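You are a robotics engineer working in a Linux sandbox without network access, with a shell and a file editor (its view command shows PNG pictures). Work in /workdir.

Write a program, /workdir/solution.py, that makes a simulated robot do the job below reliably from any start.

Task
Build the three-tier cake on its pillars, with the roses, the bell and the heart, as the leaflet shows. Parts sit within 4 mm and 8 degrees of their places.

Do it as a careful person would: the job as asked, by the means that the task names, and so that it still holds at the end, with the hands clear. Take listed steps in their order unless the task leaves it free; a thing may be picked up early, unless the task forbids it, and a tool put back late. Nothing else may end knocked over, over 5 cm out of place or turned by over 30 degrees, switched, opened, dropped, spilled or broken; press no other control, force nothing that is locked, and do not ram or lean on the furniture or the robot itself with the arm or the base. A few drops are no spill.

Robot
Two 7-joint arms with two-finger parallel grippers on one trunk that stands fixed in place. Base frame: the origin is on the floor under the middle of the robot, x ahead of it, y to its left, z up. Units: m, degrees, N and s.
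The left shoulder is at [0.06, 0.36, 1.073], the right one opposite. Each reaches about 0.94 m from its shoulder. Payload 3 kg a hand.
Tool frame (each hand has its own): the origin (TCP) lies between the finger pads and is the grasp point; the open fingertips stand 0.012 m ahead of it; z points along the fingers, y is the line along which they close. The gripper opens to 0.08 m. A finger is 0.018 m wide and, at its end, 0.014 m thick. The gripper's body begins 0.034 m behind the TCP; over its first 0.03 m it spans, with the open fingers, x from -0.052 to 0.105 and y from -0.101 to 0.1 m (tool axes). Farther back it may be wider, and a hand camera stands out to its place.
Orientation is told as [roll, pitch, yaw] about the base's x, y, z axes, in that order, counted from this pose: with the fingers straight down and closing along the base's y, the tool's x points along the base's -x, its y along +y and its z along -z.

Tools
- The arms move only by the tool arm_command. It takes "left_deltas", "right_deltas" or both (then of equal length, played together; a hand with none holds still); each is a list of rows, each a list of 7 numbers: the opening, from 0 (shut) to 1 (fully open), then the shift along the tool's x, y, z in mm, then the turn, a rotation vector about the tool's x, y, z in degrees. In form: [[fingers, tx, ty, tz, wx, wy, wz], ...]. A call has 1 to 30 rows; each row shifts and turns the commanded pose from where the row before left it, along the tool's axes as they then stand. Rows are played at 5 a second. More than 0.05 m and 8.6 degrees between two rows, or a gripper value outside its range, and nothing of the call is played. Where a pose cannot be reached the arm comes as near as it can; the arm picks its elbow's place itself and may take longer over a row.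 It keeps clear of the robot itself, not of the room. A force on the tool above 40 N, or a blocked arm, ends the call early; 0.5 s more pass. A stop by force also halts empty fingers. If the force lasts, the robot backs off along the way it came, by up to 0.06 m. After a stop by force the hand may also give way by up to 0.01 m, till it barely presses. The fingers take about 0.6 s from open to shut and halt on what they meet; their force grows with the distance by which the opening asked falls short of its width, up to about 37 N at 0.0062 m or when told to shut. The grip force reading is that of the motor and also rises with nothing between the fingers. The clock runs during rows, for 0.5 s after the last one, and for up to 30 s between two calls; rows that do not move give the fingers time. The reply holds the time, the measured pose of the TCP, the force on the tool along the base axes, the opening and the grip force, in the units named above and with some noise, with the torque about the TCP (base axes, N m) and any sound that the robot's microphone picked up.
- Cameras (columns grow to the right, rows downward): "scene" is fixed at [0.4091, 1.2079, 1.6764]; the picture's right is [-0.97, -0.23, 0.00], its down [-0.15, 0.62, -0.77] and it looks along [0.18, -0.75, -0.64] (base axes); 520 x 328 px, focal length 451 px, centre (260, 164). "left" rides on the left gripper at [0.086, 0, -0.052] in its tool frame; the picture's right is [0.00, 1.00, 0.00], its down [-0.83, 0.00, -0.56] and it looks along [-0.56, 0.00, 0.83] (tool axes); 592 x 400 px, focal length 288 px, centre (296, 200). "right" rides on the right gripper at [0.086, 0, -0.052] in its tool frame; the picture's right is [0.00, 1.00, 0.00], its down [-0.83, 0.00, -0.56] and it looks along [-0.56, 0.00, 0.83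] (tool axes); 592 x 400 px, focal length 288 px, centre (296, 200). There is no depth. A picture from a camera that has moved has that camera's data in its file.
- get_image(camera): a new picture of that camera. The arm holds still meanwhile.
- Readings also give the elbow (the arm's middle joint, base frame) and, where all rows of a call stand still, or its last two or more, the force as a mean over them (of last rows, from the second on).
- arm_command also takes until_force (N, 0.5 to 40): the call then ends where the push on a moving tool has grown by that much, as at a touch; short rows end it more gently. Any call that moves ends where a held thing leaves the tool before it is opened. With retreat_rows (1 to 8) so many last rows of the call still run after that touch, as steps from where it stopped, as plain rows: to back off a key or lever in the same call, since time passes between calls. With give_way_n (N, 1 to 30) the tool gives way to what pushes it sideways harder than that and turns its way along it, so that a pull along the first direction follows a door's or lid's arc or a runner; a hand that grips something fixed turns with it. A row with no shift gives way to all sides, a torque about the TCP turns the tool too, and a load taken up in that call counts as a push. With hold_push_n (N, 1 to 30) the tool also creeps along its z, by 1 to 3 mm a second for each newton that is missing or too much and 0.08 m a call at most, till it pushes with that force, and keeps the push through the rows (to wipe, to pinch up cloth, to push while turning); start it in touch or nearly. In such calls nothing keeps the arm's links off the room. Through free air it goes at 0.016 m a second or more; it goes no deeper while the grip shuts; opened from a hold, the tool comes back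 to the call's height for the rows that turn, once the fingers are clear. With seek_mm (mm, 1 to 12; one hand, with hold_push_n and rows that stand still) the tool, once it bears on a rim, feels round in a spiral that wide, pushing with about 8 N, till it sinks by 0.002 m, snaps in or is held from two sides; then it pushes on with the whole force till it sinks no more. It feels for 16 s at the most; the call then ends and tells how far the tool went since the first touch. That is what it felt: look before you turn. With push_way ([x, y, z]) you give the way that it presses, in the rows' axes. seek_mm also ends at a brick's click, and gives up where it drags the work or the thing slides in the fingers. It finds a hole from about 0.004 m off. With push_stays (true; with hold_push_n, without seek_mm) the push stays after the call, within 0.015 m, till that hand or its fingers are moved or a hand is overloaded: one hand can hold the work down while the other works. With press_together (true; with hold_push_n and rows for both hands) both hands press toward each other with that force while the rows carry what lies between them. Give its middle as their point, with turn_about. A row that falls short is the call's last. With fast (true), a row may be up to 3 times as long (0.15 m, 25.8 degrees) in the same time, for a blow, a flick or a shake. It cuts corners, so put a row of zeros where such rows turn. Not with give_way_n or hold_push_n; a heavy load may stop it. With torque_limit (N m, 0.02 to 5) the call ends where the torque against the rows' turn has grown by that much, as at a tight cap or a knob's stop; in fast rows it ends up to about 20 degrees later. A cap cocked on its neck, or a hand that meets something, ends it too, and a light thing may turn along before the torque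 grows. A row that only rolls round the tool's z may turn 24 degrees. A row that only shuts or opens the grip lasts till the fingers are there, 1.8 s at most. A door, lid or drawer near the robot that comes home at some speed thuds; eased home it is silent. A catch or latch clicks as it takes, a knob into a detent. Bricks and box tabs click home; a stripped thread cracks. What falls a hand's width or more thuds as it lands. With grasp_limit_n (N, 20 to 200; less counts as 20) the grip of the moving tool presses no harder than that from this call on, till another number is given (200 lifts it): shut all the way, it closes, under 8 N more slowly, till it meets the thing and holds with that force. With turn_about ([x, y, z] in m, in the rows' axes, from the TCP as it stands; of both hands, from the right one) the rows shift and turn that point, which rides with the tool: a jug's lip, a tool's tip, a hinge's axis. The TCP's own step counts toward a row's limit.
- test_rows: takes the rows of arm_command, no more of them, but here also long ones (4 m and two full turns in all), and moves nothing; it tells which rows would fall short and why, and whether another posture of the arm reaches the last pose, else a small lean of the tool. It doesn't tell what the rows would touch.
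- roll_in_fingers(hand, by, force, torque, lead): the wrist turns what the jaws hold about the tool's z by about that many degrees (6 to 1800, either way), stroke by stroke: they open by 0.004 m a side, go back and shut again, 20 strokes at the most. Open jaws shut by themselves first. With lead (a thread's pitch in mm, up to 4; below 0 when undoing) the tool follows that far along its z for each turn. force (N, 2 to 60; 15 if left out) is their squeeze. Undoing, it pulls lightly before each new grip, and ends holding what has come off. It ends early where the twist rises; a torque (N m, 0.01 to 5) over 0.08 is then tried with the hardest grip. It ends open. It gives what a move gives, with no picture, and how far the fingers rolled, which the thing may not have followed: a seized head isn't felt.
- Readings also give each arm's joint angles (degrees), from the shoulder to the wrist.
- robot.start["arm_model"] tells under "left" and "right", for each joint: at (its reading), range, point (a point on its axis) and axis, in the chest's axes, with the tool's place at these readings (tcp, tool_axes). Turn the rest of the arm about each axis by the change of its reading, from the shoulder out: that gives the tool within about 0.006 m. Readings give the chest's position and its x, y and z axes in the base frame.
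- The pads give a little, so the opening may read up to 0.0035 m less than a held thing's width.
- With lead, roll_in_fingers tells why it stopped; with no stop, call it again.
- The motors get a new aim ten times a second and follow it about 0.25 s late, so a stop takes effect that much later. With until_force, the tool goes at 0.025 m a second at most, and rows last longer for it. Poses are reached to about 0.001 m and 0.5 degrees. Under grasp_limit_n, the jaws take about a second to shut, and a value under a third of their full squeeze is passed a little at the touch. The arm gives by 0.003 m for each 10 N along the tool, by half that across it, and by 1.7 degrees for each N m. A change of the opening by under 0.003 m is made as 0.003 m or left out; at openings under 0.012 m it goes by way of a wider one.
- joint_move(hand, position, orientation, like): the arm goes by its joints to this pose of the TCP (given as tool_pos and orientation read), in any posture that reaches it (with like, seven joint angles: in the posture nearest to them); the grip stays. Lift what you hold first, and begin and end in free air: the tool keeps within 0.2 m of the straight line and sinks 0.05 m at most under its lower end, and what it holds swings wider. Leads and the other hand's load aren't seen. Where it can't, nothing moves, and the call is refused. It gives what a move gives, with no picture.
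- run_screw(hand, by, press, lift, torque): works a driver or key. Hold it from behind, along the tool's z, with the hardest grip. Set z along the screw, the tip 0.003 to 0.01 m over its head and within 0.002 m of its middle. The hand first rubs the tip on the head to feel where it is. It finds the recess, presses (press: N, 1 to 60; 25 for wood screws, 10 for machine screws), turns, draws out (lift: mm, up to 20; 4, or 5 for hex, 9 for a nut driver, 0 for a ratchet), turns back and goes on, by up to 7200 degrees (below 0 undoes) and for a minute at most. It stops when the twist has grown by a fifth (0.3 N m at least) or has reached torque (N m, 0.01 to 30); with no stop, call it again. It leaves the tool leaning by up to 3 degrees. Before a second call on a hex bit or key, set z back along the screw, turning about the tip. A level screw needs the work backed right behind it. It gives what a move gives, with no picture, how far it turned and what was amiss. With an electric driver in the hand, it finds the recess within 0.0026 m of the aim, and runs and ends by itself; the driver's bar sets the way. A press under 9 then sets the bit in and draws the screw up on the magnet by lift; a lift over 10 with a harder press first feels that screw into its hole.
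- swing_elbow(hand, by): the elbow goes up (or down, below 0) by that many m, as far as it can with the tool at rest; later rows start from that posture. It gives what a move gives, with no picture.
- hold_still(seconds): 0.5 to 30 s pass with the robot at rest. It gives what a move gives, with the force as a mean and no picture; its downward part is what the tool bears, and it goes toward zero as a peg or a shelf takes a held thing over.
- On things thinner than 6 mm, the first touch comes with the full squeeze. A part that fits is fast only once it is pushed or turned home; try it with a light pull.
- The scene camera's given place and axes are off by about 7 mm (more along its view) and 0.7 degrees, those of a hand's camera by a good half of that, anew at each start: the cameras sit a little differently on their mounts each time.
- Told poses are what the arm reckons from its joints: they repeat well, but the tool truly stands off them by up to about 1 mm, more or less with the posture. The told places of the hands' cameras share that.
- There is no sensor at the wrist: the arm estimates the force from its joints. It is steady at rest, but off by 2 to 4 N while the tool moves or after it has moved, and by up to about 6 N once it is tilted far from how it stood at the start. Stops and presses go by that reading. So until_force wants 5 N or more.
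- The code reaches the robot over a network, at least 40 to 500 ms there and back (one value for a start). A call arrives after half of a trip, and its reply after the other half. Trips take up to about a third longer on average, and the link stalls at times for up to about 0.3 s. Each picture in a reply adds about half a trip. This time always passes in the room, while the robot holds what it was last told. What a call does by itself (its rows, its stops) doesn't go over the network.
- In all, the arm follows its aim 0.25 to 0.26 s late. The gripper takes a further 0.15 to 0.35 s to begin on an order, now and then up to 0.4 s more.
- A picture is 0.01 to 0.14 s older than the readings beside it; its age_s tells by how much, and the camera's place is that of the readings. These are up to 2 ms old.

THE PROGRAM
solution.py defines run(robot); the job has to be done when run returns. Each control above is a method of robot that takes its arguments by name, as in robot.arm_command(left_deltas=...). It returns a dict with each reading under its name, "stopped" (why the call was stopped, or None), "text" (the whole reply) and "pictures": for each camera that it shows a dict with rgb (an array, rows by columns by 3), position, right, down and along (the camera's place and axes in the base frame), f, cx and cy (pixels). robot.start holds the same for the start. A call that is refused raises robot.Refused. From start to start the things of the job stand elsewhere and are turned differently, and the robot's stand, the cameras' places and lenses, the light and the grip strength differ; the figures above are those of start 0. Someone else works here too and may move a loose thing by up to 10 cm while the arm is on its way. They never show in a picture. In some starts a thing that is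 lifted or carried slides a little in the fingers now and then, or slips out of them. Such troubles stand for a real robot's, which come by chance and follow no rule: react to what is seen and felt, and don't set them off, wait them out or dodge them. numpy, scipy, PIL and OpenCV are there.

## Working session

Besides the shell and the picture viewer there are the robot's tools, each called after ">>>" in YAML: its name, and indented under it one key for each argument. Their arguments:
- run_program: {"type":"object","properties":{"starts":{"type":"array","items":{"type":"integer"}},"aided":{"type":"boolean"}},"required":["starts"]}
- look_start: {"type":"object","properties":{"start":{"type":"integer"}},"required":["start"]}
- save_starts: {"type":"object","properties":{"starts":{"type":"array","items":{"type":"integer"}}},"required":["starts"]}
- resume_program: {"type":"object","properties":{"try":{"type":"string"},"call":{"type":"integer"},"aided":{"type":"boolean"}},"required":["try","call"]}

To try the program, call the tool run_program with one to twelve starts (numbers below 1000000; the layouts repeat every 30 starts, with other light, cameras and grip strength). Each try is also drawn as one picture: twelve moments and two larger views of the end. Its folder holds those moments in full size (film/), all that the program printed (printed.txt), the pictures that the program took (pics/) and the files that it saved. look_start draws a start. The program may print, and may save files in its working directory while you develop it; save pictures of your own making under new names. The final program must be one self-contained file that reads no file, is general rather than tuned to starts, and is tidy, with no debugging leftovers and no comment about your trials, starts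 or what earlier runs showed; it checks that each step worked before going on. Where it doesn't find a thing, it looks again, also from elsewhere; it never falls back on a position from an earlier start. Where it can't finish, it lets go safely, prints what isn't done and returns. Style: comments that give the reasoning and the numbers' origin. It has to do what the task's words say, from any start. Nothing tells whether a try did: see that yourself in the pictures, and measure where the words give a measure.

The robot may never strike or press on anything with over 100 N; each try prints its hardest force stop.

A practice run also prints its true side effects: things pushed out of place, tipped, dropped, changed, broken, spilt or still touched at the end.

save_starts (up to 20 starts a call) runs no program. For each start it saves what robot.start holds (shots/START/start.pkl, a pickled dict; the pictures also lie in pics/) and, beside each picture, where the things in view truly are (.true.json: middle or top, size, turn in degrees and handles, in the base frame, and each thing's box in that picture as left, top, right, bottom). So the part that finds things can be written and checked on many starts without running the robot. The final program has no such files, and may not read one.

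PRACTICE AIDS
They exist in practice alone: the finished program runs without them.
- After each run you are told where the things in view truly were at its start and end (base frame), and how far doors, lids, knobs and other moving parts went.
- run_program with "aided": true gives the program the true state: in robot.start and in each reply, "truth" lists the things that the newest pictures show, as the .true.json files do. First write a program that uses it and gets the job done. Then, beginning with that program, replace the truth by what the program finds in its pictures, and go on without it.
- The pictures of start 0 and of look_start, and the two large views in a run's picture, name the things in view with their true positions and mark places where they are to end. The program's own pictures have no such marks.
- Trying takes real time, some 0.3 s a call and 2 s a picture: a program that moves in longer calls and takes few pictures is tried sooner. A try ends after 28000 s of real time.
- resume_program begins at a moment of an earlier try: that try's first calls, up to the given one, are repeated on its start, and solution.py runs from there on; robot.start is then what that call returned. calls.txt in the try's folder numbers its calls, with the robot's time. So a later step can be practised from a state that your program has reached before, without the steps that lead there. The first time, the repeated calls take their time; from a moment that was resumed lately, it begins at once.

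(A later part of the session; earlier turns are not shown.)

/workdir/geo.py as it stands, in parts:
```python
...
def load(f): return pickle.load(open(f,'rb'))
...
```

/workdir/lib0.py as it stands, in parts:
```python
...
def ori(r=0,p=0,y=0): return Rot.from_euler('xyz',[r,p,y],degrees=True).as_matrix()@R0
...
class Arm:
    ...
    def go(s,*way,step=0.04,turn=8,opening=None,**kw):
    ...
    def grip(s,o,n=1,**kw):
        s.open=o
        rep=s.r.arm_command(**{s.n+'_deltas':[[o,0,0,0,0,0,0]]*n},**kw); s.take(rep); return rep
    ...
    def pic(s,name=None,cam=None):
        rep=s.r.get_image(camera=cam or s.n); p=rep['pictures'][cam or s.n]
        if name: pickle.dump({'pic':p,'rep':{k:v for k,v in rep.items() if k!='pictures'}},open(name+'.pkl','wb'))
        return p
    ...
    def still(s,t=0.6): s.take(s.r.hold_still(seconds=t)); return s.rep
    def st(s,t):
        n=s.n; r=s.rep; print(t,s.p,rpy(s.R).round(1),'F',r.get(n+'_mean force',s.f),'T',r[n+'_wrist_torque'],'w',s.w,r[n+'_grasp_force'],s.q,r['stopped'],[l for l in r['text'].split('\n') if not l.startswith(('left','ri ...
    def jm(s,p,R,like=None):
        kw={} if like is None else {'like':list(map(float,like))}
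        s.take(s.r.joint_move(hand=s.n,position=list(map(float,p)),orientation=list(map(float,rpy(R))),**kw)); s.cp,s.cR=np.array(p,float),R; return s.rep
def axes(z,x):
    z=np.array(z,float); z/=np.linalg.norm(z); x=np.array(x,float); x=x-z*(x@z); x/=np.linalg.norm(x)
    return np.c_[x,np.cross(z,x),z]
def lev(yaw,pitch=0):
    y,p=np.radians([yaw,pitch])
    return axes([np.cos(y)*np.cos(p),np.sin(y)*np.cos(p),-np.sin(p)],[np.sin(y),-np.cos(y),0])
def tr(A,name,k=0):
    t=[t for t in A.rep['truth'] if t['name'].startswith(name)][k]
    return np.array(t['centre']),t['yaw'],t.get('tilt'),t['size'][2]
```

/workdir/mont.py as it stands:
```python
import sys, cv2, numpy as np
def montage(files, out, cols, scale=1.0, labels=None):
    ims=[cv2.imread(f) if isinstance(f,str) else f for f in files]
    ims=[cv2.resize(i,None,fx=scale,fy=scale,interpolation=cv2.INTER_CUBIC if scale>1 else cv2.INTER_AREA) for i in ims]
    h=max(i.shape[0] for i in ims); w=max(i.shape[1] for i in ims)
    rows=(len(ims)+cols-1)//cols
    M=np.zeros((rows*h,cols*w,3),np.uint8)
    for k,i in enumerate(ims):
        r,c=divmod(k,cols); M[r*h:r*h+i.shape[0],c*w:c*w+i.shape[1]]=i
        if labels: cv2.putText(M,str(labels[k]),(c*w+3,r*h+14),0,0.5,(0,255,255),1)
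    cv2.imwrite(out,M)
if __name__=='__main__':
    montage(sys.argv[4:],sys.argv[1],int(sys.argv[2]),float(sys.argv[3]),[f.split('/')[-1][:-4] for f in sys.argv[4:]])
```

>>> resume_program:
  try: "010_start0"
  call: 8
  aided: true

```text
start 0: the program ran to its end; ended at 103 s after 56 calls; force stops 0; side effects: tc middle broken; tc middle is still touched; tc tray is still touched; picture: runs/011_start0/film.png
truly, at the start (base frame, m): bottom cake tier middle [0.716, 0.183, 0.773], turned -87.0 degrees; middle cake tier middle [0.647, 0.536, 0.794], turned -89.0 degrees; top cake tier middle [0.783, 0.438, 0.792], turned -89.0 degrees; large sugar rose middle [0.603, -0.013, 0.766], turned -89.0 degrees; small sugar rose middle [0.66, -0.011, 0.764], turned -89.0 degrees; short pillar middle [0.776, -0.008, 0.78], turned -89.0 degrees; long pillar middle [0.836, -0.007, 0.789], turned -89.0 degrees; large sugar rose middle [0.604, -0.075, 0.766], turned -89.0 degrees; small sugar rose middle [0.661, -0.073, 0.764], turned -89.0 degrees; short pillar middle [0.777, -0.07, 0.78], turned -89.0 degrees; long pillar middle [0.837, -0.069, 0.789], turned -89.0 degrees; large sugar rose middle [0.605, -0.137, 0.766], turned -89.0 degrees; small sugar rose middle [0.662, -0.135, 0.764], turned -89.0 degrees; short pillar middle [0.778, -0.132, 0.78], turned -89.0 degrees; long pillar middle [0.838, -0.131, 0.789], turned -89.0 degrees; large sugar rose middle [0.607, -0.199, 0.766], turned -89.0 degrees
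truly, at the end (base frame, m): bottom cake tier middle [0.716, 0.183, 0.773], turned -87.0 degrees; middle cake tier middle [0.615, 0.536, 0.793], turned -90.0 degrees; top cake tier middle [0.749, 0.436, 0.792], turned -90.0 degrees; large sugar rose middle [0.603, -0.013, 0.766], turned -89.0 degrees; small sugar rose middle [0.66, -0.011, 0.764], turned -89.0 degrees; short pillar middle [0.776, -0.008, 0.78], turned -89.0 degrees; long pillar middle [0.836, -0.007, 0.789], turned -89.0 degrees; large sugar rose middle [0.604, -0.075, 0.766], turned -89.0 degrees; small sugar rose middle [0.661, -0.073, 0.764], turned -89.0 degrees; short pillar middle [0.777, -0.07, 0.78], turned -89.0 degrees; long pillar middle [0.837, -0.069, 0.789], turned -89.0 degrees; large sugar rose middle [0.605, -0.137, 0.766], turned -89.0 degrees; small sugar rose middle [0.662, -0.135, 0.764], turned -89.0 degrees; short pillar middle [0.778, -0.132, 0.78], turned -89.0 degrees; long pillar middle [0.838, -0.131, 0.789], turned -89.0 degrees; large sugar rose middle [0.607, -0.199, 0.766], turned -89.0 degrees
5 20 0.0022 17.7 (array([0.612, 0.535, 0.794]), -90.0, 1, 0.053)
   up 0.0022 18.1 (array([0.614, 0.536, 0.798]), -89.0, 8, 0.053) [-0.4 -0.2 -2.3]
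5 25 0.0019 21.6 (array([0.612, 0.535, 0.794]), -90.0, 1, 0.053)
   up 0.0019 22.2 (array([0.613, 0.535, 0.798]), -89.0, 9, 0.053) [-0.5  0.8 -2.7]
5 30 0.0019 36.9 (array([0.612, 0.535, 0.794]), -90.0, 1, 0.053)
   up 0.0019 37.0 (array([0.614, 0.536, 0.799]), -89.0, 8, 0.053) [-1.5 -0.6 -5.4]
5 200 0.0019 37.4 (array([0.612, 0.535, 0.794]), -89.0, 1, 0.053)
   up 0.0019 37.3 (array([0.614, 0.536, 0.798]), -89.0, 8, 0.053) [-0.3  1.5 -3.5]
8 20 0.0022 18.2 (array([0.612, 0.535, 0.794]), -89.0, 1, 0.053)
   up 0.0022 19.9 (array([0.614, 0.536, 0.799]), -89.0, 8, 0.053) [-1.   0.3 -4.5]
8 200 0.0019 36.9 (array([0.613, 0.535, 0.794]), -89.0, 1, 0.053)
   up 0.0019 36.9 (array([0.614, 0.536, 0.803]), -89.0, 4, 0.053) [-0.8  0.8 -2.8]
10 20 0.0022 18.3 (array([0.615, 0.536, 0.794]), -89.0, 1, 0.053)
   up 0.0022 19.3 (array([0.617, 0.536, 0.798]), -89.0, 8, 0.053) [-0.5  0.9 -2.4]
10 200 0.0019 37.3 (array([0.615, 0.536, 0.794]), -90.0, 1, 0.053)
   up 0.0019 36.8 (array([0.616, 0.536, 0.807]), -89.0, 2, 0.053) [-0.1  2.4 -3.5]
```

```bash
cd /workdir; python3 - <<'E'
import pickle,cv2,numpy as np
from mont import montage
ims=[cv2.rotate(pickle.load(open(f'runs/010_start0/p{i}.pkl','rb'))['pic']['rgb'][...,::-1].copy(),cv2.ROTATE_90_CLOCKWISE)[215:365,0:170] for i in (1,2,3)]
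ims=[np.clip((i/255.)**0.7*255,0,255).astype(np.uint8) for i in ims]
montage(ims,'v/a.png',3,3.3)
E
ls runs/011_start0 runs/011_start0/film; python3 mont.py v/b.png 3 1 $(ls runs/011_start0/film/*.png | tail -3)
```

```text
runs/011_start0:
calls.txt
film
film.png
printed.txt
solution.py

runs/011_start0/film:
00_0s.png
01_14s.png
02_20s.png
03_31s.png
04_43s.png
05_48s.png
06_60s.png
07_65s.png
08_77s.png
09_88s.png
10_94s.png
11_103s.png
```

View /workdir/v/a.png

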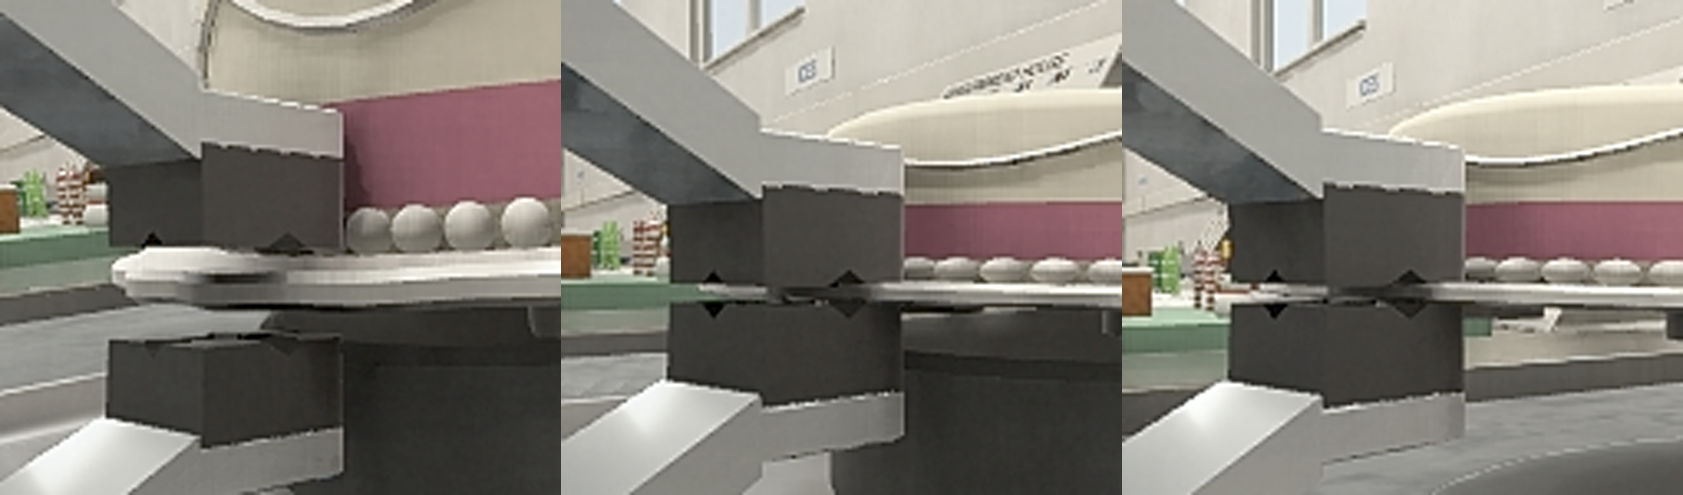

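View /workdir/v/b.png

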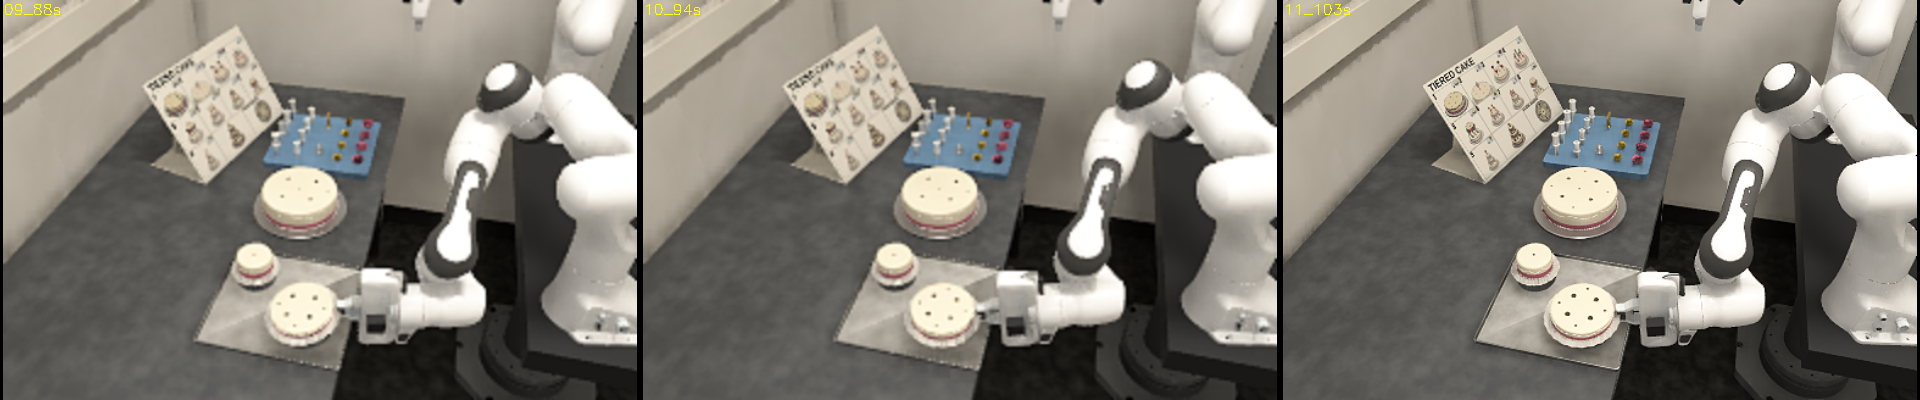

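```bash
cd /workdir; cat > main.py <<'E'
def run(robot):
    L=Arm(robot,'left'); R=Arm(robot,'right')
    c,yaw,_,_=tr(L,'middle')
    a=np.radians(yaw+90); ex=np.array([np.cos(a),np.sin(a),0]); ey=np.array([-np.sin(a),np.cos(a),0])
    g=c-0.0917*ex-0.135*ey; Y=ori(0,0,yaw+180)
    L.go(([g[0],g[1],0.87],Y),opening=0.3); L.go(([g[0],g[1],0.757],Y),step=0.02,until_force=8); L.grip(0,1)
    L.go(([g[0]-0.085,g[1],0.757],Y),step=0.01); L.grip(0.3); L.go(([g[0]-0.085,g[1],0.9],Y))
    c=tr(L,'middle')[0]; print(c)
    d=np.array([1.,0,0]); H=axes(d,[0,0,1])
    L.jm([0.42,c[1],0.86],H); L.st('jm')
    for name,z,r0 in [('cake',0.805,0.069),('low',0.7875,0.069),('plate',0.772,0.080),('riser',0.7635,0.066)]:
        c=tr(L,'middle')[0]
        L.go(([c[0]-0.11,c[1],L.cp[2]],H),opening=0); L.go(([c[0]-0.11,c[1],z],H),step=0.01)
        out=[]
        for k in range(9):
            L.go(([c[0]-r0-0.012+k*0.0012,c[1],z],H),step=0.005); t=tr(L,'middle')[0]
            out.append((round((t[0]-L.p[0]-0.012)*1000,1),round((t[0]-c[0])*1000)))
        print(name,L.p[2],[(float(a),b) for a,b in out],tr(L,'middle'),tr(L,'top'),L.f)
    L.go(([0.42,c[1],L.cp[2]],H)); L.pic('a')
E
cat lib0.py main.py > solution.py
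```

```text
(no output)
```

>>> run_program:
  starts: [0]
  aided: true

```text
start 0: the program ran to its end; ended at 68 s after 53 calls; force stops 0; side effects: none; picture: runs/012_start0/film.png
truly, at the start (base frame, m): bottom cake tier middle [0.716, 0.183, 0.773], turned -87.0 degrees; middle cake tier middle [0.647, 0.536, 0.794], turned -89.0 degrees; top cake tier middle [0.783, 0.438, 0.792], turned -89.0 degrees; large sugar rose middle [0.603, -0.013, 0.766], turned -89.0 degrees; small sugar rose middle [0.66, -0.011, 0.764], turned -89.0 degrees; short pillar middle [0.776, -0.008, 0.78], turned -89.0 degrees; long pillar middle [0.836, -0.007, 0.789], turned -89.0 degrees; large sugar rose middle [0.604, -0.075, 0.766], turned -89.0 degrees; small sugar rose middle [0.661, -0.073, 0.764], turned -89.0 degrees; short pillar middle [0.777, -0.07, 0.78], turned -89.0 degrees; long pillar middle [0.837, -0.069, 0.789], turned -89.0 degrees; large sugar rose middle [0.605, -0.137, 0.766], turned -89.0 degrees; small sugar rose middle [0.662, -0.135, 0.764], turned -89.0 degrees; short pillar middle [0.778, -0.132, 0.78], turned -89.0 degrees; long pillar middle [0.838, -0.131, 0.789], turned -89.0 degrees; large sugar rose middle [0.607, -0.199, 0.766], turned -89.0 degrees
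truly, at the end (base frame, m): bottom cake tier middle [0.716, 0.183, 0.773], turned -87.0 degrees; middle cake tier middle [0.632, 0.53, 0.794], turned -95.0 degrees; top cake tier middle [0.735, 0.421, 0.792], turned -95.0 degrees; large sugar rose middle [0.603, -0.013, 0.766], turned -89.0 degrees; small sugar rose middle [0.66, -0.011, 0.764], turned -89.0 degrees; short pillar middle [0.776, -0.008, 0.78], turned -89.0 degrees; long pillar middle [0.836, -0.007, 0.789], turned -89.0 degrees; large sugar rose middle [0.604, -0.075, 0.766], turned -89.0 degrees; small sugar rose middle [0.661, -0.073, 0.764], turned -89.0 degrees; short pillar middle [0.777, -0.07, 0.78], turned -89.0 degrees; long pillar middle [0.837, -0.069, 0.789], turned -89.0 degrees; large sugar rose middle [0.605, -0.137, 0.766], turned -89.0 degrees; small sugar rose middle [0.662, -0.135, 0.764], turned -89.0 degrees; short pillar middle [0.778, -0.132, 0.78], turned -89.0 degrees; long pillar middle [0.838, -0.131, 0.789], turned -89.0 degrees; large sugar rose middle [0.607, -0.199, 0.766], turned -89.0 degrees
[0.567 0.535 0.794]
solution.py:70: UserWarning: Gimbal lock detected. Setting third angle to zero since it is not possible to uniquely determine all angles.
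  L.jm([0.42,c[1],0.86],H); L.st('jm')
jm [0.42   0.5349 0.8595] [-180.   90.    0.] F [ 0.1  0.8 -1. ] T [0.0, -0.05, 0.05] w 0.0237 0.0 [53.9, -53.1, -122.0, 159.5, 112.4, 51.8, -25.6] None []
cake 0.8046 [(69.1, 0), (68.3, 0), (67.3, 0), (65.6, 0), (64.4, 0), (65.0, 1), (65.4, 3), (65.2, 4), (64.9, 5)] (array([0.572, 0.535, 0.794]), -89.0, 0, 0.053) (array([0.703, 0.436, 0.792]), -90.0, 0, 0.049) [-1.3  2.1 -0.6]
low 0.787 [(78.8, 9), (78.6, 10), (78.6, 11), (78.2, 12), (79.0, 14), (78.6, 15), (78.3, 16), (78.6, 17), (79.0, 19)] (array([0.591, 0.535, 0.794]), -90.0, 0, 0.053) (array([0.703, 0.436, 0.792]), -90.0, 0, 0.049) [-1.9  0.8 -0.6]
plate 0.772 [(86.0, 5), (85.7, 6), (86.4, 8), (86.5, 9), (86.5, 10), (85.9, 11), (86.0, 12), (85.5, 13), (85.4, 14)] (array([0.605, 0.534, 0.794]), -91.0, 0, 0.053) (array([0.715, 0.433, 0.792]), -91.0, 0, 0.049) [-1.2  0.9 -2.3]
riser 0.7634 [(85.2, 18), (85.2, 19), (85.0, 20), (85.5, 22), (85.5, 23), (85.0, 24), (84.9, 25), (85.2, 27), (84.8, 27)] (array([0.632, 0.53 , 0.794]), -95.0, 0, 0.053) (array([0.735, 0.421, 0.792]), -95.0, 0, 0.049) [-4.5  1.4 -1.8]
```

```bash
cd /workdir; python3 - <<'E'
import pickle,cv2,numpy as np,glob
from mont import montage
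fs=sorted(glob.glob('runs/011_start0/film/*.png'))[-3:]+sorted(glob.glob('runs/010_start0/film/*.png'))[-1:]
ims=[cv2.imread(f) for f in fs]; print(ims[0].shape)
montage([i[220:380,230:420] for i in ims],'v/a.png',4,2.3)
E
tail -8 runs/011_start0/calls.txt; ls runs/012_start0 runs/012_start0/pics
```

```text
(400, 640, 3)
57 93.1 s arm_command
58 94.1 s arm_command
59 95.4 s arm_command
60 96.7 s hold_still
61 98.2 s arm_command
62 100.0 s hold_still
63 101.3 s arm_command
64 103.0 s arm_command
runs/012_start0:
a.pkl
calls.txt
film
film.png
pics
printed.txt
solution.py

runs/012_start0/pics:
000_left.json
000_left.png
000_right.json
000_right.png
000_scene.json
000_scene.png
064_left.json
064_left.png
```

View /workdir/v/a.png

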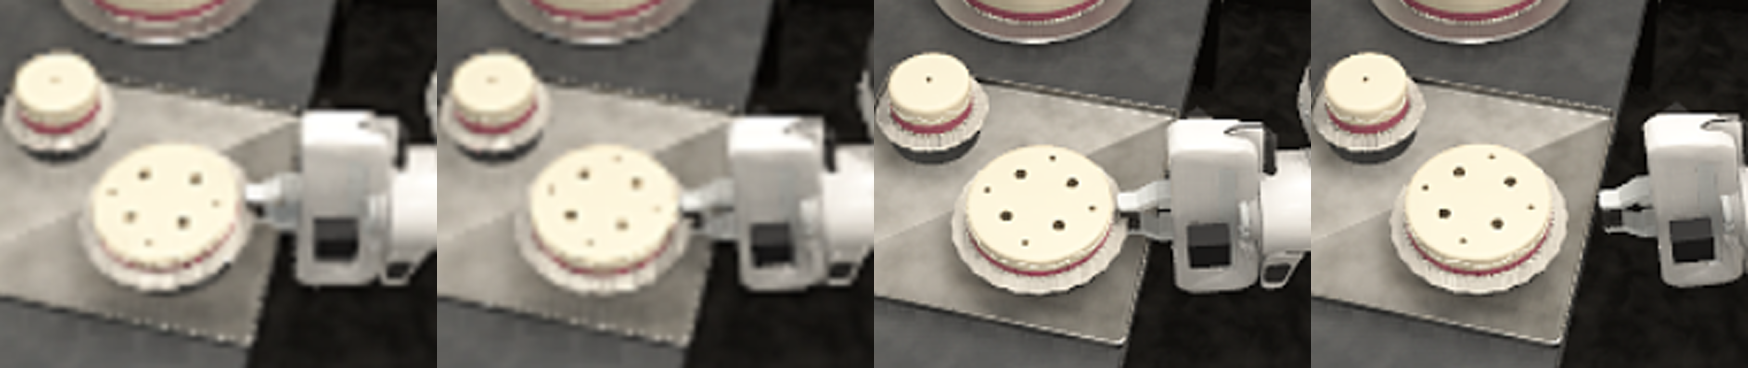

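```bash
cd /workdir; cat > main.py <<'E'
def show(L,tag):
    t=[t for t in L.rep['truth'] if t['name'].startswith('middle')][0]
    r=np.linalg.norm(np.array(t['centre'][:2])-L.p[:2])-0.012
    print(tag,'r%.1f'%(r*1000),'z',L.p[2],'w',L.w,L.rep['left_grasp_force'],t['centre'],t['foot_top_z'],t['tilt'],L.f.round(0))
    return t['foot_top_z'][1]-t['foot_top_z'][0]<0.0515
def run(robot):
    L=Arm(robot,'left'); R=Arm(robot,'right')
    ay=15; d=np.array([np.cos(np.radians(ay)),np.sin(np.radians(ay)),0])
    c=tr(L,'middle')[0]; P=c-d*(0.073+0.012); P[2]=0.777
    L.go((P,lev(ay,5)),step=0.01,opening=0.125); L.grip(0,1,grasp_limit_n=20)
    L.go((P-d*0.011,lev(ay,3)),step=0.004); L.grip(0.15); show(L,'pulled')
    for r in (72,70,69,68,67,66):
        c=tr(L,'middle')[0]
        P=c-d*(r/1000+0.012); P[2]=0.7765
        L.go((P,lev(ay,0)),step=0.005,opening=0.15); show(L,'in')
        L.grip(0,1,grasp_limit_n=200); L.still(0.5)
        if show(L,' shut'): break
        L.go((P+[0,0,0.012],lev(ay,0)),step=0.004); L.still(1)
        if show(L,' up'): break
        L.go((P+[0,0,0.001],lev(ay,0)),step=0.003)
        if show(L,' down'): break
        L.grip(0.15)
        if show(L,' open'): break
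    L.pic('e')
E
cat lib0.py main.py > solution.py
```

```text
(no output)
```

>>> resume_program:
  try: "010_start0"
  call: 8
  aided: true

```text
start 0: the program ran to its end; ended at 87 s after 47 calls; force stops 0; side effects: tc middle broken; tc tray is still touched; picture: runs/013_start0/film.png
truly, at the start (base frame, m): bottom cake tier middle [0.716, 0.183, 0.773], turned -87.0 degrees; middle cake tier middle [0.647, 0.536, 0.794], turned -89.0 degrees; top cake tier middle [0.783, 0.438, 0.792], turned -89.0 degrees; large sugar rose middle [0.603, -0.013, 0.766], turned -89.0 degrees; small sugar rose middle [0.66, -0.011, 0.764], turned -89.0 degrees; short pillar middle [0.776, -0.008, 0.78], turned -89.0 degrees; long pillar middle [0.836, -0.007, 0.789], turned -89.0 degrees; large sugar rose middle [0.604, -0.075, 0.766], turned -89.0 degrees; small sugar rose middle [0.661, -0.073, 0.764], turned -89.0 degrees; short pillar middle [0.777, -0.07, 0.78], turned -89.0 degrees; long pillar middle [0.837, -0.069, 0.789], turned -89.0 degrees; large sugar rose middle [0.605, -0.137, 0.766], turned -89.0 degrees; small sugar rose middle [0.662, -0.135, 0.764], turned -89.0 degrees; short pillar middle [0.778, -0.132, 0.78], turned -89.0 degrees; long pillar middle [0.838, -0.131, 0.789], turned -89.0 degrees; large sugar rose middle [0.607, -0.199, 0.766], turned -89.0 degrees
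truly, at the end (base frame, m): bottom cake tier middle [0.716, 0.183, 0.773], turned -87.0 degrees; middle cake tier middle [0.604, 0.531, 0.793], turned -90.0 degrees; top cake tier middle [0.748, 0.435, 0.792], turned -90.0 degrees; large sugar rose middle [0.603, -0.013, 0.766], turned -89.0 degrees; small sugar rose middle [0.66, -0.011, 0.764], turned -89.0 degrees; short pillar middle [0.776, -0.008, 0.78], turned -89.0 degrees; long pillar middle [0.836, -0.007, 0.789], turned -89.0 degrees; large sugar rose middle [0.604, -0.075, 0.766], turned -89.0 degrees; small sugar rose middle [0.661, -0.073, 0.764], turned -89.0 degrees; short pillar middle [0.777, -0.07, 0.78], turned -89.0 degrees; long pillar middle [0.837, -0.069, 0.789], turned -89.0 degrees; large sugar rose middle [0.605, -0.137, 0.766], turned -89.0 degrees; small sugar rose middle [0.662, -0.135, 0.764], turned -89.0 degrees; short pillar middle [0.778, -0.132, 0.78], turned -89.0 degrees; long pillar middle [0.838, -0.131, 0.789], turned -89.0 degrees; large sugar rose middle [0.607, -0.199, 0.766], turned -89.0 degrees
t r73.2 z 0.7765 w 0.0015 37.6 [0.602, 0.531, 0.794] [0.764, 0.823] 2 [-0.  1. -1.]
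 up r74.1 z 0.7891 w 0.0019 36.8 [0.603, 0.531, 0.801] [0.767, 0.836] 5 [-1.  1. -5.]
 down r73.2 z 0.7777 w 0.0015 37.2 [0.602, 0.531, 0.794] [0.764, 0.824] 2 [-1.  1. -2.]
 open r72.2 z 0.7777 w 0.0115 0.1 [0.601, 0.531, 0.793] [0.766, 0.819] 0 [-1.  1. -0.]
in r70.4 z 0.7768 w 0.0115 0.0 [0.601, 0.531, 0.793] [0.766, 0.819] 0 [-0.  1. -0.]
 shut r71.3 z 0.7759 w 0.0019 36.6 [0.602, 0.531, 0.793] [0.764, 0.822] 1 [-0.  0. -0.]
 up r71.2 z 0.7885 w 0.0019 36.9 [0.602, 0.531, 0.804] [0.774, 0.835] 2 [-1. -1. -3.]
 down r71.1 z 0.7776 w 0.0019 37.4 [0.602, 0.531, 0.794] [0.764, 0.823] 2 [-2.  1. -2.]
 open r70.1 z 0.7777 w 0.0118 0.0 [0.601, 0.531, 0.793] [0.766, 0.819] 0 [-1.  1. -0.]
in r69.1 z 0.7763 w 0.0118 0.0 [0.601, 0.531, 0.793] [0.766, 0.819] 0 [-1.  0. -1.]
 shut r70.1 z 0.7759 w 0.0019 36.7 [0.602, 0.531, 0.793] [0.764, 0.822] 1 [-1.  0. -1.]
 up r71.2 z 0.7878 w 0.0019 37.5 [0.603, 0.531, 0.804] [0.774, 0.834] 2 [-1.  3. -3.]
 down r70.8 z 0.7772 w 0.0019 37.1 [0.603, 0.53, 0.794] [0.764, 0.823] 2 [ 1.  2. -2.]
 open r69.7 z 0.7772 w 0.0118 0.1 [0.602, 0.53, 0.793] [0.766, 0.819] 0 [ 0.  2. -0.]
in r68.2 z 0.7764 w 0.0118 0.2 [0.602, 0.53, 0.793] [0.766, 0.819] 0 [-0.  1. -0.]
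 shut r69.3 z 0.7761 w 0.0019 37.3 [0.603, 0.53, 0.793] [0.765, 0.822] 1 [-0.  1. -1.]
 up r69.2 z 0.7883 w 0.0019 36.8 [0.603, 0.531, 0.805] [0.776, 0.834] 2 [ 2.  1. -3.]
 down r69.2 z 0.777 w 0.0019 36.6 [0.603, 0.531, 0.794] [0.765, 0.823] 2 [ 0.  1. -3.]
 open r68.0 z 0.7771 w 0.0118 0.0 [0.602, 0.53, 0.793] [0.766, 0.819] 0 [-0.  1. -2.]
in r67.4 z 0.7765 w 0.0115 0.1 [0.602, 0.53, 0.793] [0.766, 0.819] 0 [-2.  1.  1.]
 shut r68.8 z 0.7757 w 0.0019 37.0 [0.603, 0.531, 0.793] [0.765, 0.822] 1 [-1.  1. -1.]
 up r68.5 z 0.7877 w 0.0019 37.0 [0.603, 0.531, 0.805] [0.775, 0.834] 2 [-2.  2. -4.]
 down r68.6 z 0.7768 w 0.0019 37.0 [0.603, 0.531, 0.794] [0.764, 0.823] 2 [-1.  0. -3.]
 open r68.3 z 0.777 w 0.0118 0.2 [0.603, 0.53, 0.793] [0.766, 0.819] 0 [-1. -0.  0.]
in r67.4 z 0.7769 w 0.0115 0.1 [0.603, 0.53, 0.793] [0.766, 0.819] 0 [-4. -2.  4.]
 shut r67.6 z 0.7756 w 0.0019 37.3 [0.604, 0.531, 0.793] [0.764, 0.822] 1 [-1.  0.  0.]
 up r68.6 z 0.7874 w 0.0019 36.4 [0.605, 0.531, 0.804] [0.775, 0.834] 1 [-0.  2. -4.]
 down r67.6 z 0.7763 w 0.0019 37.2 [0.604, 0.531, 0.794] [0.764, 0.823] 1 [-1.  2. -3.]
 open r68.0 z 0.7772 w 0.0115 0.1 [0.604, 0.531, 0.793] [0.766, 0.819] 0 [-1.  1.  1.]
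```

```bash
cd /workdir; head -4 runs/013_start0/printed.txt; sed -n 9,16p runs/013_start0/calls.txt
```

```text
pulled r72.2 z 0.7773 w 0.0122 0.0 [0.601, 0.531, 0.793] [0.767, 0.82] 0 [ 1.  2. -0.]
in r72.1 z 0.7771 w 0.0122 0.1 [0.601, 0.531, 0.793] [0.767, 0.82] 0 [-1.  0. -1.]
 shut r73.2 z 0.7765 w 0.0015 37.6 [0.602, 0.531, 0.794] [0.764, 0.823] 2 [-0.  1. -1.]
 up r74.1 z 0.7891 w 0.0019 36.8 [0.603, 0.531, 0.801] [0.767, 0.836] 5 [-1.  1. -5.]
9 23.1 s arm_command
10 25.2 s arm_command
11 26.6 s arm_command
12 27.9 s arm_command
13 28.9 s arm_command
14 30.2 s arm_command
15 31.4 s hold_still
16 33.0 s arm_command
```

```bash
cd /workdir; python3 - <<'E'
import pickle,cv2,numpy as np,glob
from mont import montage
fs=sorted(glob.glob('runs/013_start0/film/*.png'))[2:8]
ims=[cv2.imread(f) for f in fs]
montage([i[240:370,250:400] for i in ims],'v/a.png',6,1.8,[f[-10:] for f in fs])
E
```

```text
(no output)
```

View /workdir/v/a.png

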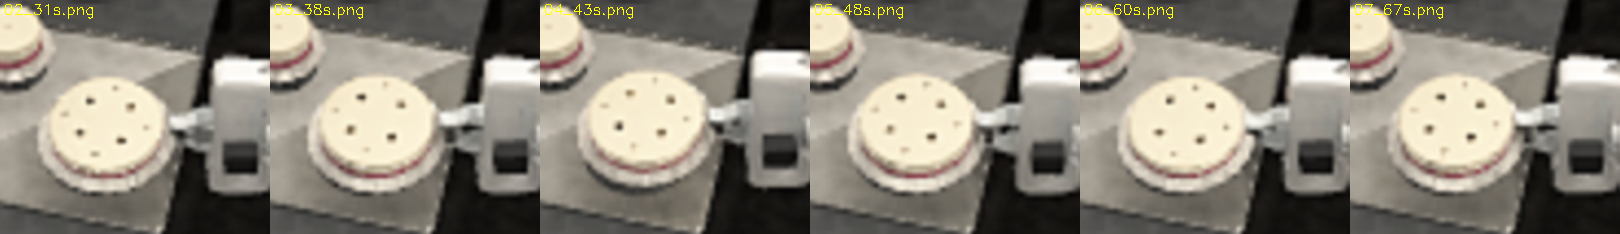

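```bash
cd /workdir; cat > main.py <<'E'
K=[0]
def show(L,tag):
    t=[t for t in L.rep['truth'] if t['name'].startswith('middle')][0]
    r=np.linalg.norm(np.array(t['centre'][:2])-L.p[:2])-0.012
    L.pic('s%02d'%K[0]); print(K[0],tag,'r%.1f'%(r*1000),'z',L.p[2],'w',L.w,L.rep['left_grasp_force'],t['centre'],t['foot_top_z'],t['tilt'],L.f.round(0),[l for l in L.rep['text'].split('\n') if not l.startswith(('left','right','chest','clock'))][:2]); K[0]+=1
def run(robot):
    L=Arm(robot,'left'); R=Arm(robot,'right')
    ay=15; d=np.array([np.cos(np.radians(ay)),np.sin(np.radians(ay)),0])
    c=tr(L,'middle')[0]; P=c-d*(0.073+0.012); P[2]=0.777
    L.go((P,lev(ay,5)),step=0.01,opening=0.125); show(L,'in'); L.grip(0,1,grasp_limit_n=20); show(L,'shut')
    L.go((P-d*0.011,lev(ay,3)),step=0.004); show(L,'pull'); L.grip(0.15); show(L,'open')
    c=tr(L,'middle')[0]
    P=c-d*(0.068+0.012); P[2]=0.7765
    L.go((P,lev(ay,0)),step=0.005,opening=0.15); show(L,'in')
    L.grip(0,1,grasp_limit_n=20); show(L,'shut20')
    L.grip(0,1,grasp_limit_n=25); show(L,'shut25')
    L.grip(0,1,grasp_limit_n=200); show(L,'shut')
    L.go((P+[0,0,0.012],lev(ay,0)),step=0.004); L.still(1); show(L,' up')
    L.go((P+[0,0,0.001],lev(ay,0)),step=0.003); show(L,'down')
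E
cat lib0.py main.py > solution.py
cat > side.py <<'E'
import pickle,cv2,numpy as np,glob,sys
from mont import montage
fs=sorted(glob.glob(sys.argv[1]+'/s*.pkl'))
ims=[cv2.rotate(pickle.load(open(f,'rb'))['pic']['rgb'][...,::-1].copy(),cv2.ROTATE_90_CLOCKWISE)[130:390,0:330] for f in fs]
montage(ims,'v/a.png',5,float(sys.argv[2]) if len(sys.argv)>2 else 1,[f[-6:-4] for f in fs])
E
```

```text
(no output)
```

>>> resume_program:
  try: "010_start0"
  call: 8
  aided: true

```text
start 0: the program ran to its end; ended at 42 s after 21 calls; force stops 0; side effects: tc middle broken; tc middle is still touched; picture: runs/014_start0/film.png
truly, at the start (base frame, m): bottom cake tier middle [0.716, 0.183, 0.773], turned -87.0 degrees; middle cake tier middle [0.647, 0.536, 0.794], turned -89.0 degrees; top cake tier middle [0.783, 0.438, 0.792], turned -89.0 degrees; large sugar rose middle [0.603, -0.013, 0.766], turned -89.0 degrees; small sugar rose middle [0.66, -0.011, 0.764], turned -89.0 degrees; short pillar middle [0.776, -0.008, 0.78], turned -89.0 degrees; long pillar middle [0.836, -0.007, 0.789], turned -89.0 degrees; large sugar rose middle [0.604, -0.075, 0.766], turned -89.0 degrees; small sugar rose middle [0.661, -0.073, 0.764], turned -89.0 degrees; short pillar middle [0.777, -0.07, 0.78], turned -89.0 degrees; long pillar middle [0.837, -0.069, 0.789], turned -89.0 degrees; large sugar rose middle [0.605, -0.137, 0.766], turned -89.0 degrees; small sugar rose middle [0.662, -0.135, 0.764], turned -89.0 degrees; short pillar middle [0.778, -0.132, 0.78], turned -89.0 degrees; long pillar middle [0.838, -0.131, 0.789], turned -89.0 degrees; large sugar rose middle [0.607, -0.199, 0.766], turned -89.0 degrees
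truly, at the end (base frame, m): bottom cake tier middle [0.716, 0.183, 0.773], turned -87.0 degrees; middle cake tier middle [0.602, 0.531, 0.792], turned -90.0 degrees; top cake tier middle [0.748, 0.435, 0.792], turned -90.0 degrees; large sugar rose middle [0.603, -0.013, 0.766], turned -89.0 degrees; small sugar rose middle [0.66, -0.011, 0.764], turned -89.0 degrees; short pillar middle [0.776, -0.008, 0.78], turned -89.0 degrees; long pillar middle [0.836, -0.007, 0.789], turned -89.0 degrees; large sugar rose middle [0.604, -0.075, 0.766], turned -89.0 degrees; small sugar rose middle [0.661, -0.073, 0.764], turned -89.0 degrees; short pillar middle [0.777, -0.07, 0.78], turned -89.0 degrees; long pillar middle [0.837, -0.069, 0.789], turned -89.0 degrees; large sugar rose middle [0.605, -0.137, 0.766], turned -89.0 degrees; small sugar rose middle [0.662, -0.135, 0.764], turned -89.0 degrees; short pillar middle [0.778, -0.132, 0.78], turned -89.0 degrees; long pillar middle [0.838, -0.131, 0.789], turned -89.0 degrees; large sugar rose middle [0.607, -0.199, 0.766], turned -89.0 degrees
0 in r73.3 z 0.7771 w 0.0092 0.1 [0.612, 0.534, 0.794] [0.768, 0.821] 0 [-0.  0. -0.] []
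1 shut r72.6 z 0.7772 w 0.0022 17.7 [0.612, 0.534, 0.792] [0.764, 0.821] 1 [-1.  0.  1.] []
2 pull r73.5 z 0.7777 w 0.0022 16.4 [0.602, 0.531, 0.793] [0.763, 0.822] 1 [-1.  2. -1.] []
3 open r72.5 z 0.7777 w 0.0122 0.0 [0.601, 0.531, 0.792] [0.766, 0.819] 0 [-0.  2. -1.] []
4 in r68.1 z 0.7768 w 0.0122 0.1 [0.601, 0.531, 0.793] [0.766, 0.819] 0 [-1.  1. -0.] []
5 shut20 r68.2 z 0.7764 w 0.0022 20.0 [0.601, 0.531, 0.792] [0.764, 0.821] 1 [-1.  1. -0.] []
6 shut25 r68.2 z 0.7763 w 0.0019 21.2 [0.601, 0.531, 0.792] [0.763, 0.821] 1 [-0.  0. -0.] []
7 shut r68.3 z 0.7764 w 0.0019 36.9 [0.601, 0.531, 0.792] [0.763, 0.821] 1 [-1.  0. -0.] []
8  up r69.2 z 0.7885 w 0.0019 37.8 [0.602, 0.532, 0.804] [0.774, 0.833] 2 [-0.  0. -2.] []
9 down r69.0 z 0.7773 w 0.0019 37.8 [0.602, 0.531, 0.793] [0.763, 0.822] 2 [-1.  1. -2.] []
```

```bash
cd /workdir; python3 side.py runs/014_start0
```

```text
(no output)
```

View /workdir/v/a.png

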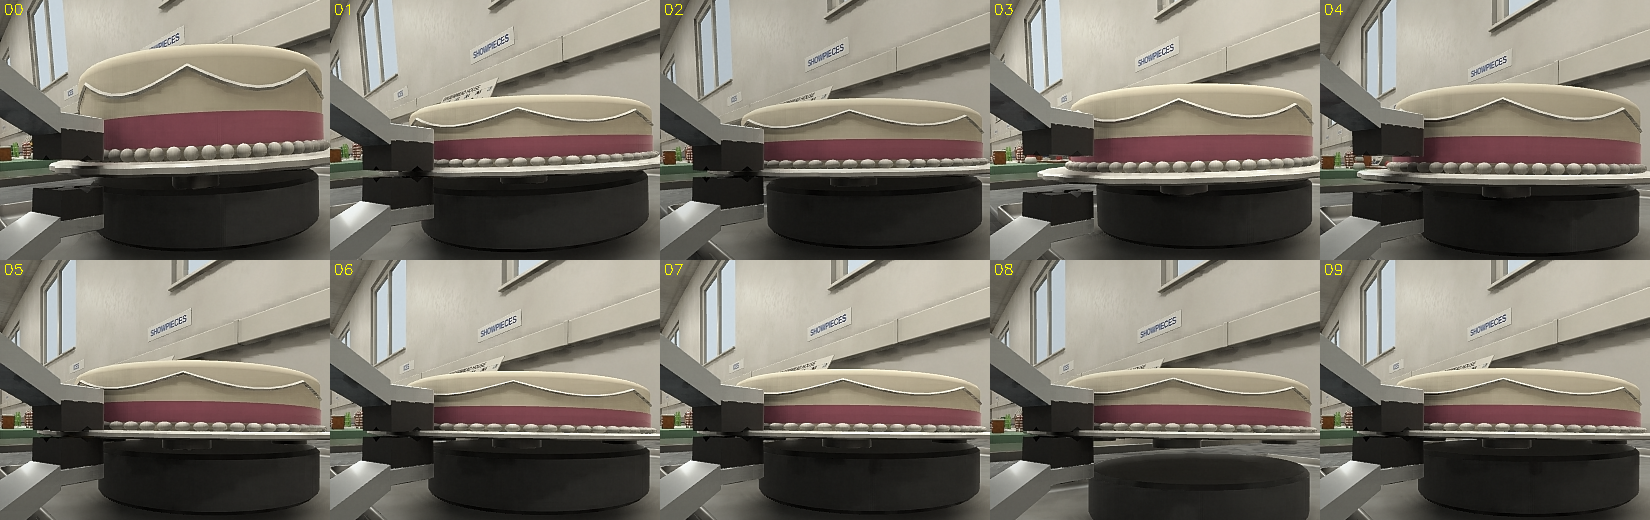

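```bash
cd /workdir; cat > main.py <<'E'
def run(robot):
    L=Arm(robot,'left'); L.pic('s00'); L.grip(0.2); L.pic('s01'); print(tr(L,'middle'))
E
cat lib0.py main.py > solution.py; sed -n 9,24p runs/011_start0/calls.txt
```

```text
9 23.1 s arm_command
10 25.1 s arm_command
11 26.4 s hold_still
12 27.9 s arm_command
13 29.7 s hold_still
14 31.0 s arm_command
15 32.6 s arm_command
16 33.6 s arm_command
17 35.7 s arm_command
18 37.0 s hold_still
19 38.6 s arm_command
20 40.4 s hold_still
21 41.7 s arm_command
22 43.4 s arm_command
23 44.3 s arm_command
24 45.6 s arm_command
```

>>> resume_program:
  try: "011_start0"
  call: 48
  aided: true

```text
start 0: the program ran to its end; ended at 82 s after 3 calls; force stops 0; side effects: tc middle broken; tc middle is still touched; picture: runs/015_start0/film.png
truly, at the start (base frame, m): bottom cake tier middle [0.716, 0.183, 0.773], turned -87.0 degrees; middle cake tier middle [0.647, 0.536, 0.794], turned -89.0 degrees; top cake tier middle [0.783, 0.438, 0.792], turned -89.0 degrees; large sugar rose middle [0.603, -0.013, 0.766], turned -89.0 degrees; small sugar rose middle [0.66, -0.011, 0.764], turned -89.0 degrees; short pillar middle [0.776, -0.008, 0.78], turned -89.0 degrees; long pillar middle [0.836, -0.007, 0.789], turned -89.0 degrees; large sugar rose middle [0.604, -0.075, 0.766], turned -89.0 degrees; small sugar rose middle [0.661, -0.073, 0.764], turned -89.0 degrees; short pillar middle [0.777, -0.07, 0.78], turned -89.0 degrees; long pillar middle [0.837, -0.069, 0.789], turned -89.0 degrees; large sugar rose middle [0.605, -0.137, 0.766], turned -89.0 degrees; small sugar rose middle [0.662, -0.135, 0.764], turned -89.0 degrees; short pillar middle [0.778, -0.132, 0.78], turned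 -89.0 degrees; long pillar middle [0.838, -0.131, 0.789], turned -89.0 degrees; large sugar rose middle [0.607, -0.199, 0.766], turned -89.0 degrees
truly, at the end (base frame, m): bottom cake tier middle [0.716, 0.183, 0.773], turned -87.0 degrees; middle cake tier middle [0.614, 0.535, 0.797], turned -90.0 degrees; top cake tier middle [0.748, 0.435, 0.792], turned -90.0 degrees; large sugar rose middle [0.603, -0.013, 0.766], turned -89.0 degrees; small sugar rose middle [0.66, -0.011, 0.764], turned -89.0 degrees; short pillar middle [0.776, -0.008, 0.78], turned -89.0 degrees; long pillar middle [0.836, -0.007, 0.789], turned -89.0 degrees; large sugar rose middle [0.604, -0.075, 0.766], turned -89.0 degrees; small sugar rose middle [0.661, -0.073, 0.764], turned -89.0 degrees; short pillar middle [0.777, -0.07, 0.78], turned -89.0 degrees; long pillar middle [0.837, -0.069, 0.789], turned -89.0 degrees; large sugar rose middle [0.605, -0.137, 0.766], turned -89.0 degrees; small sugar rose middle [0.662, -0.135, 0.764], turned -89.0 degrees; short pillar middle [0.778, -0.132, 0.78], turned -89.0 degrees; long pillar middle [0.838, -0.131, 0.789], turned -89.0 degrees; large sugar rose middle [0.607, -0.199, 0.766], turned -89.0 degrees
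(array([0.614, 0.535, 0.797]), -90.0, 4, 0.053)
```

```bash
cd /workdir; python3 side.py runs/015_start0 1.5
```

```text
(no output)
```

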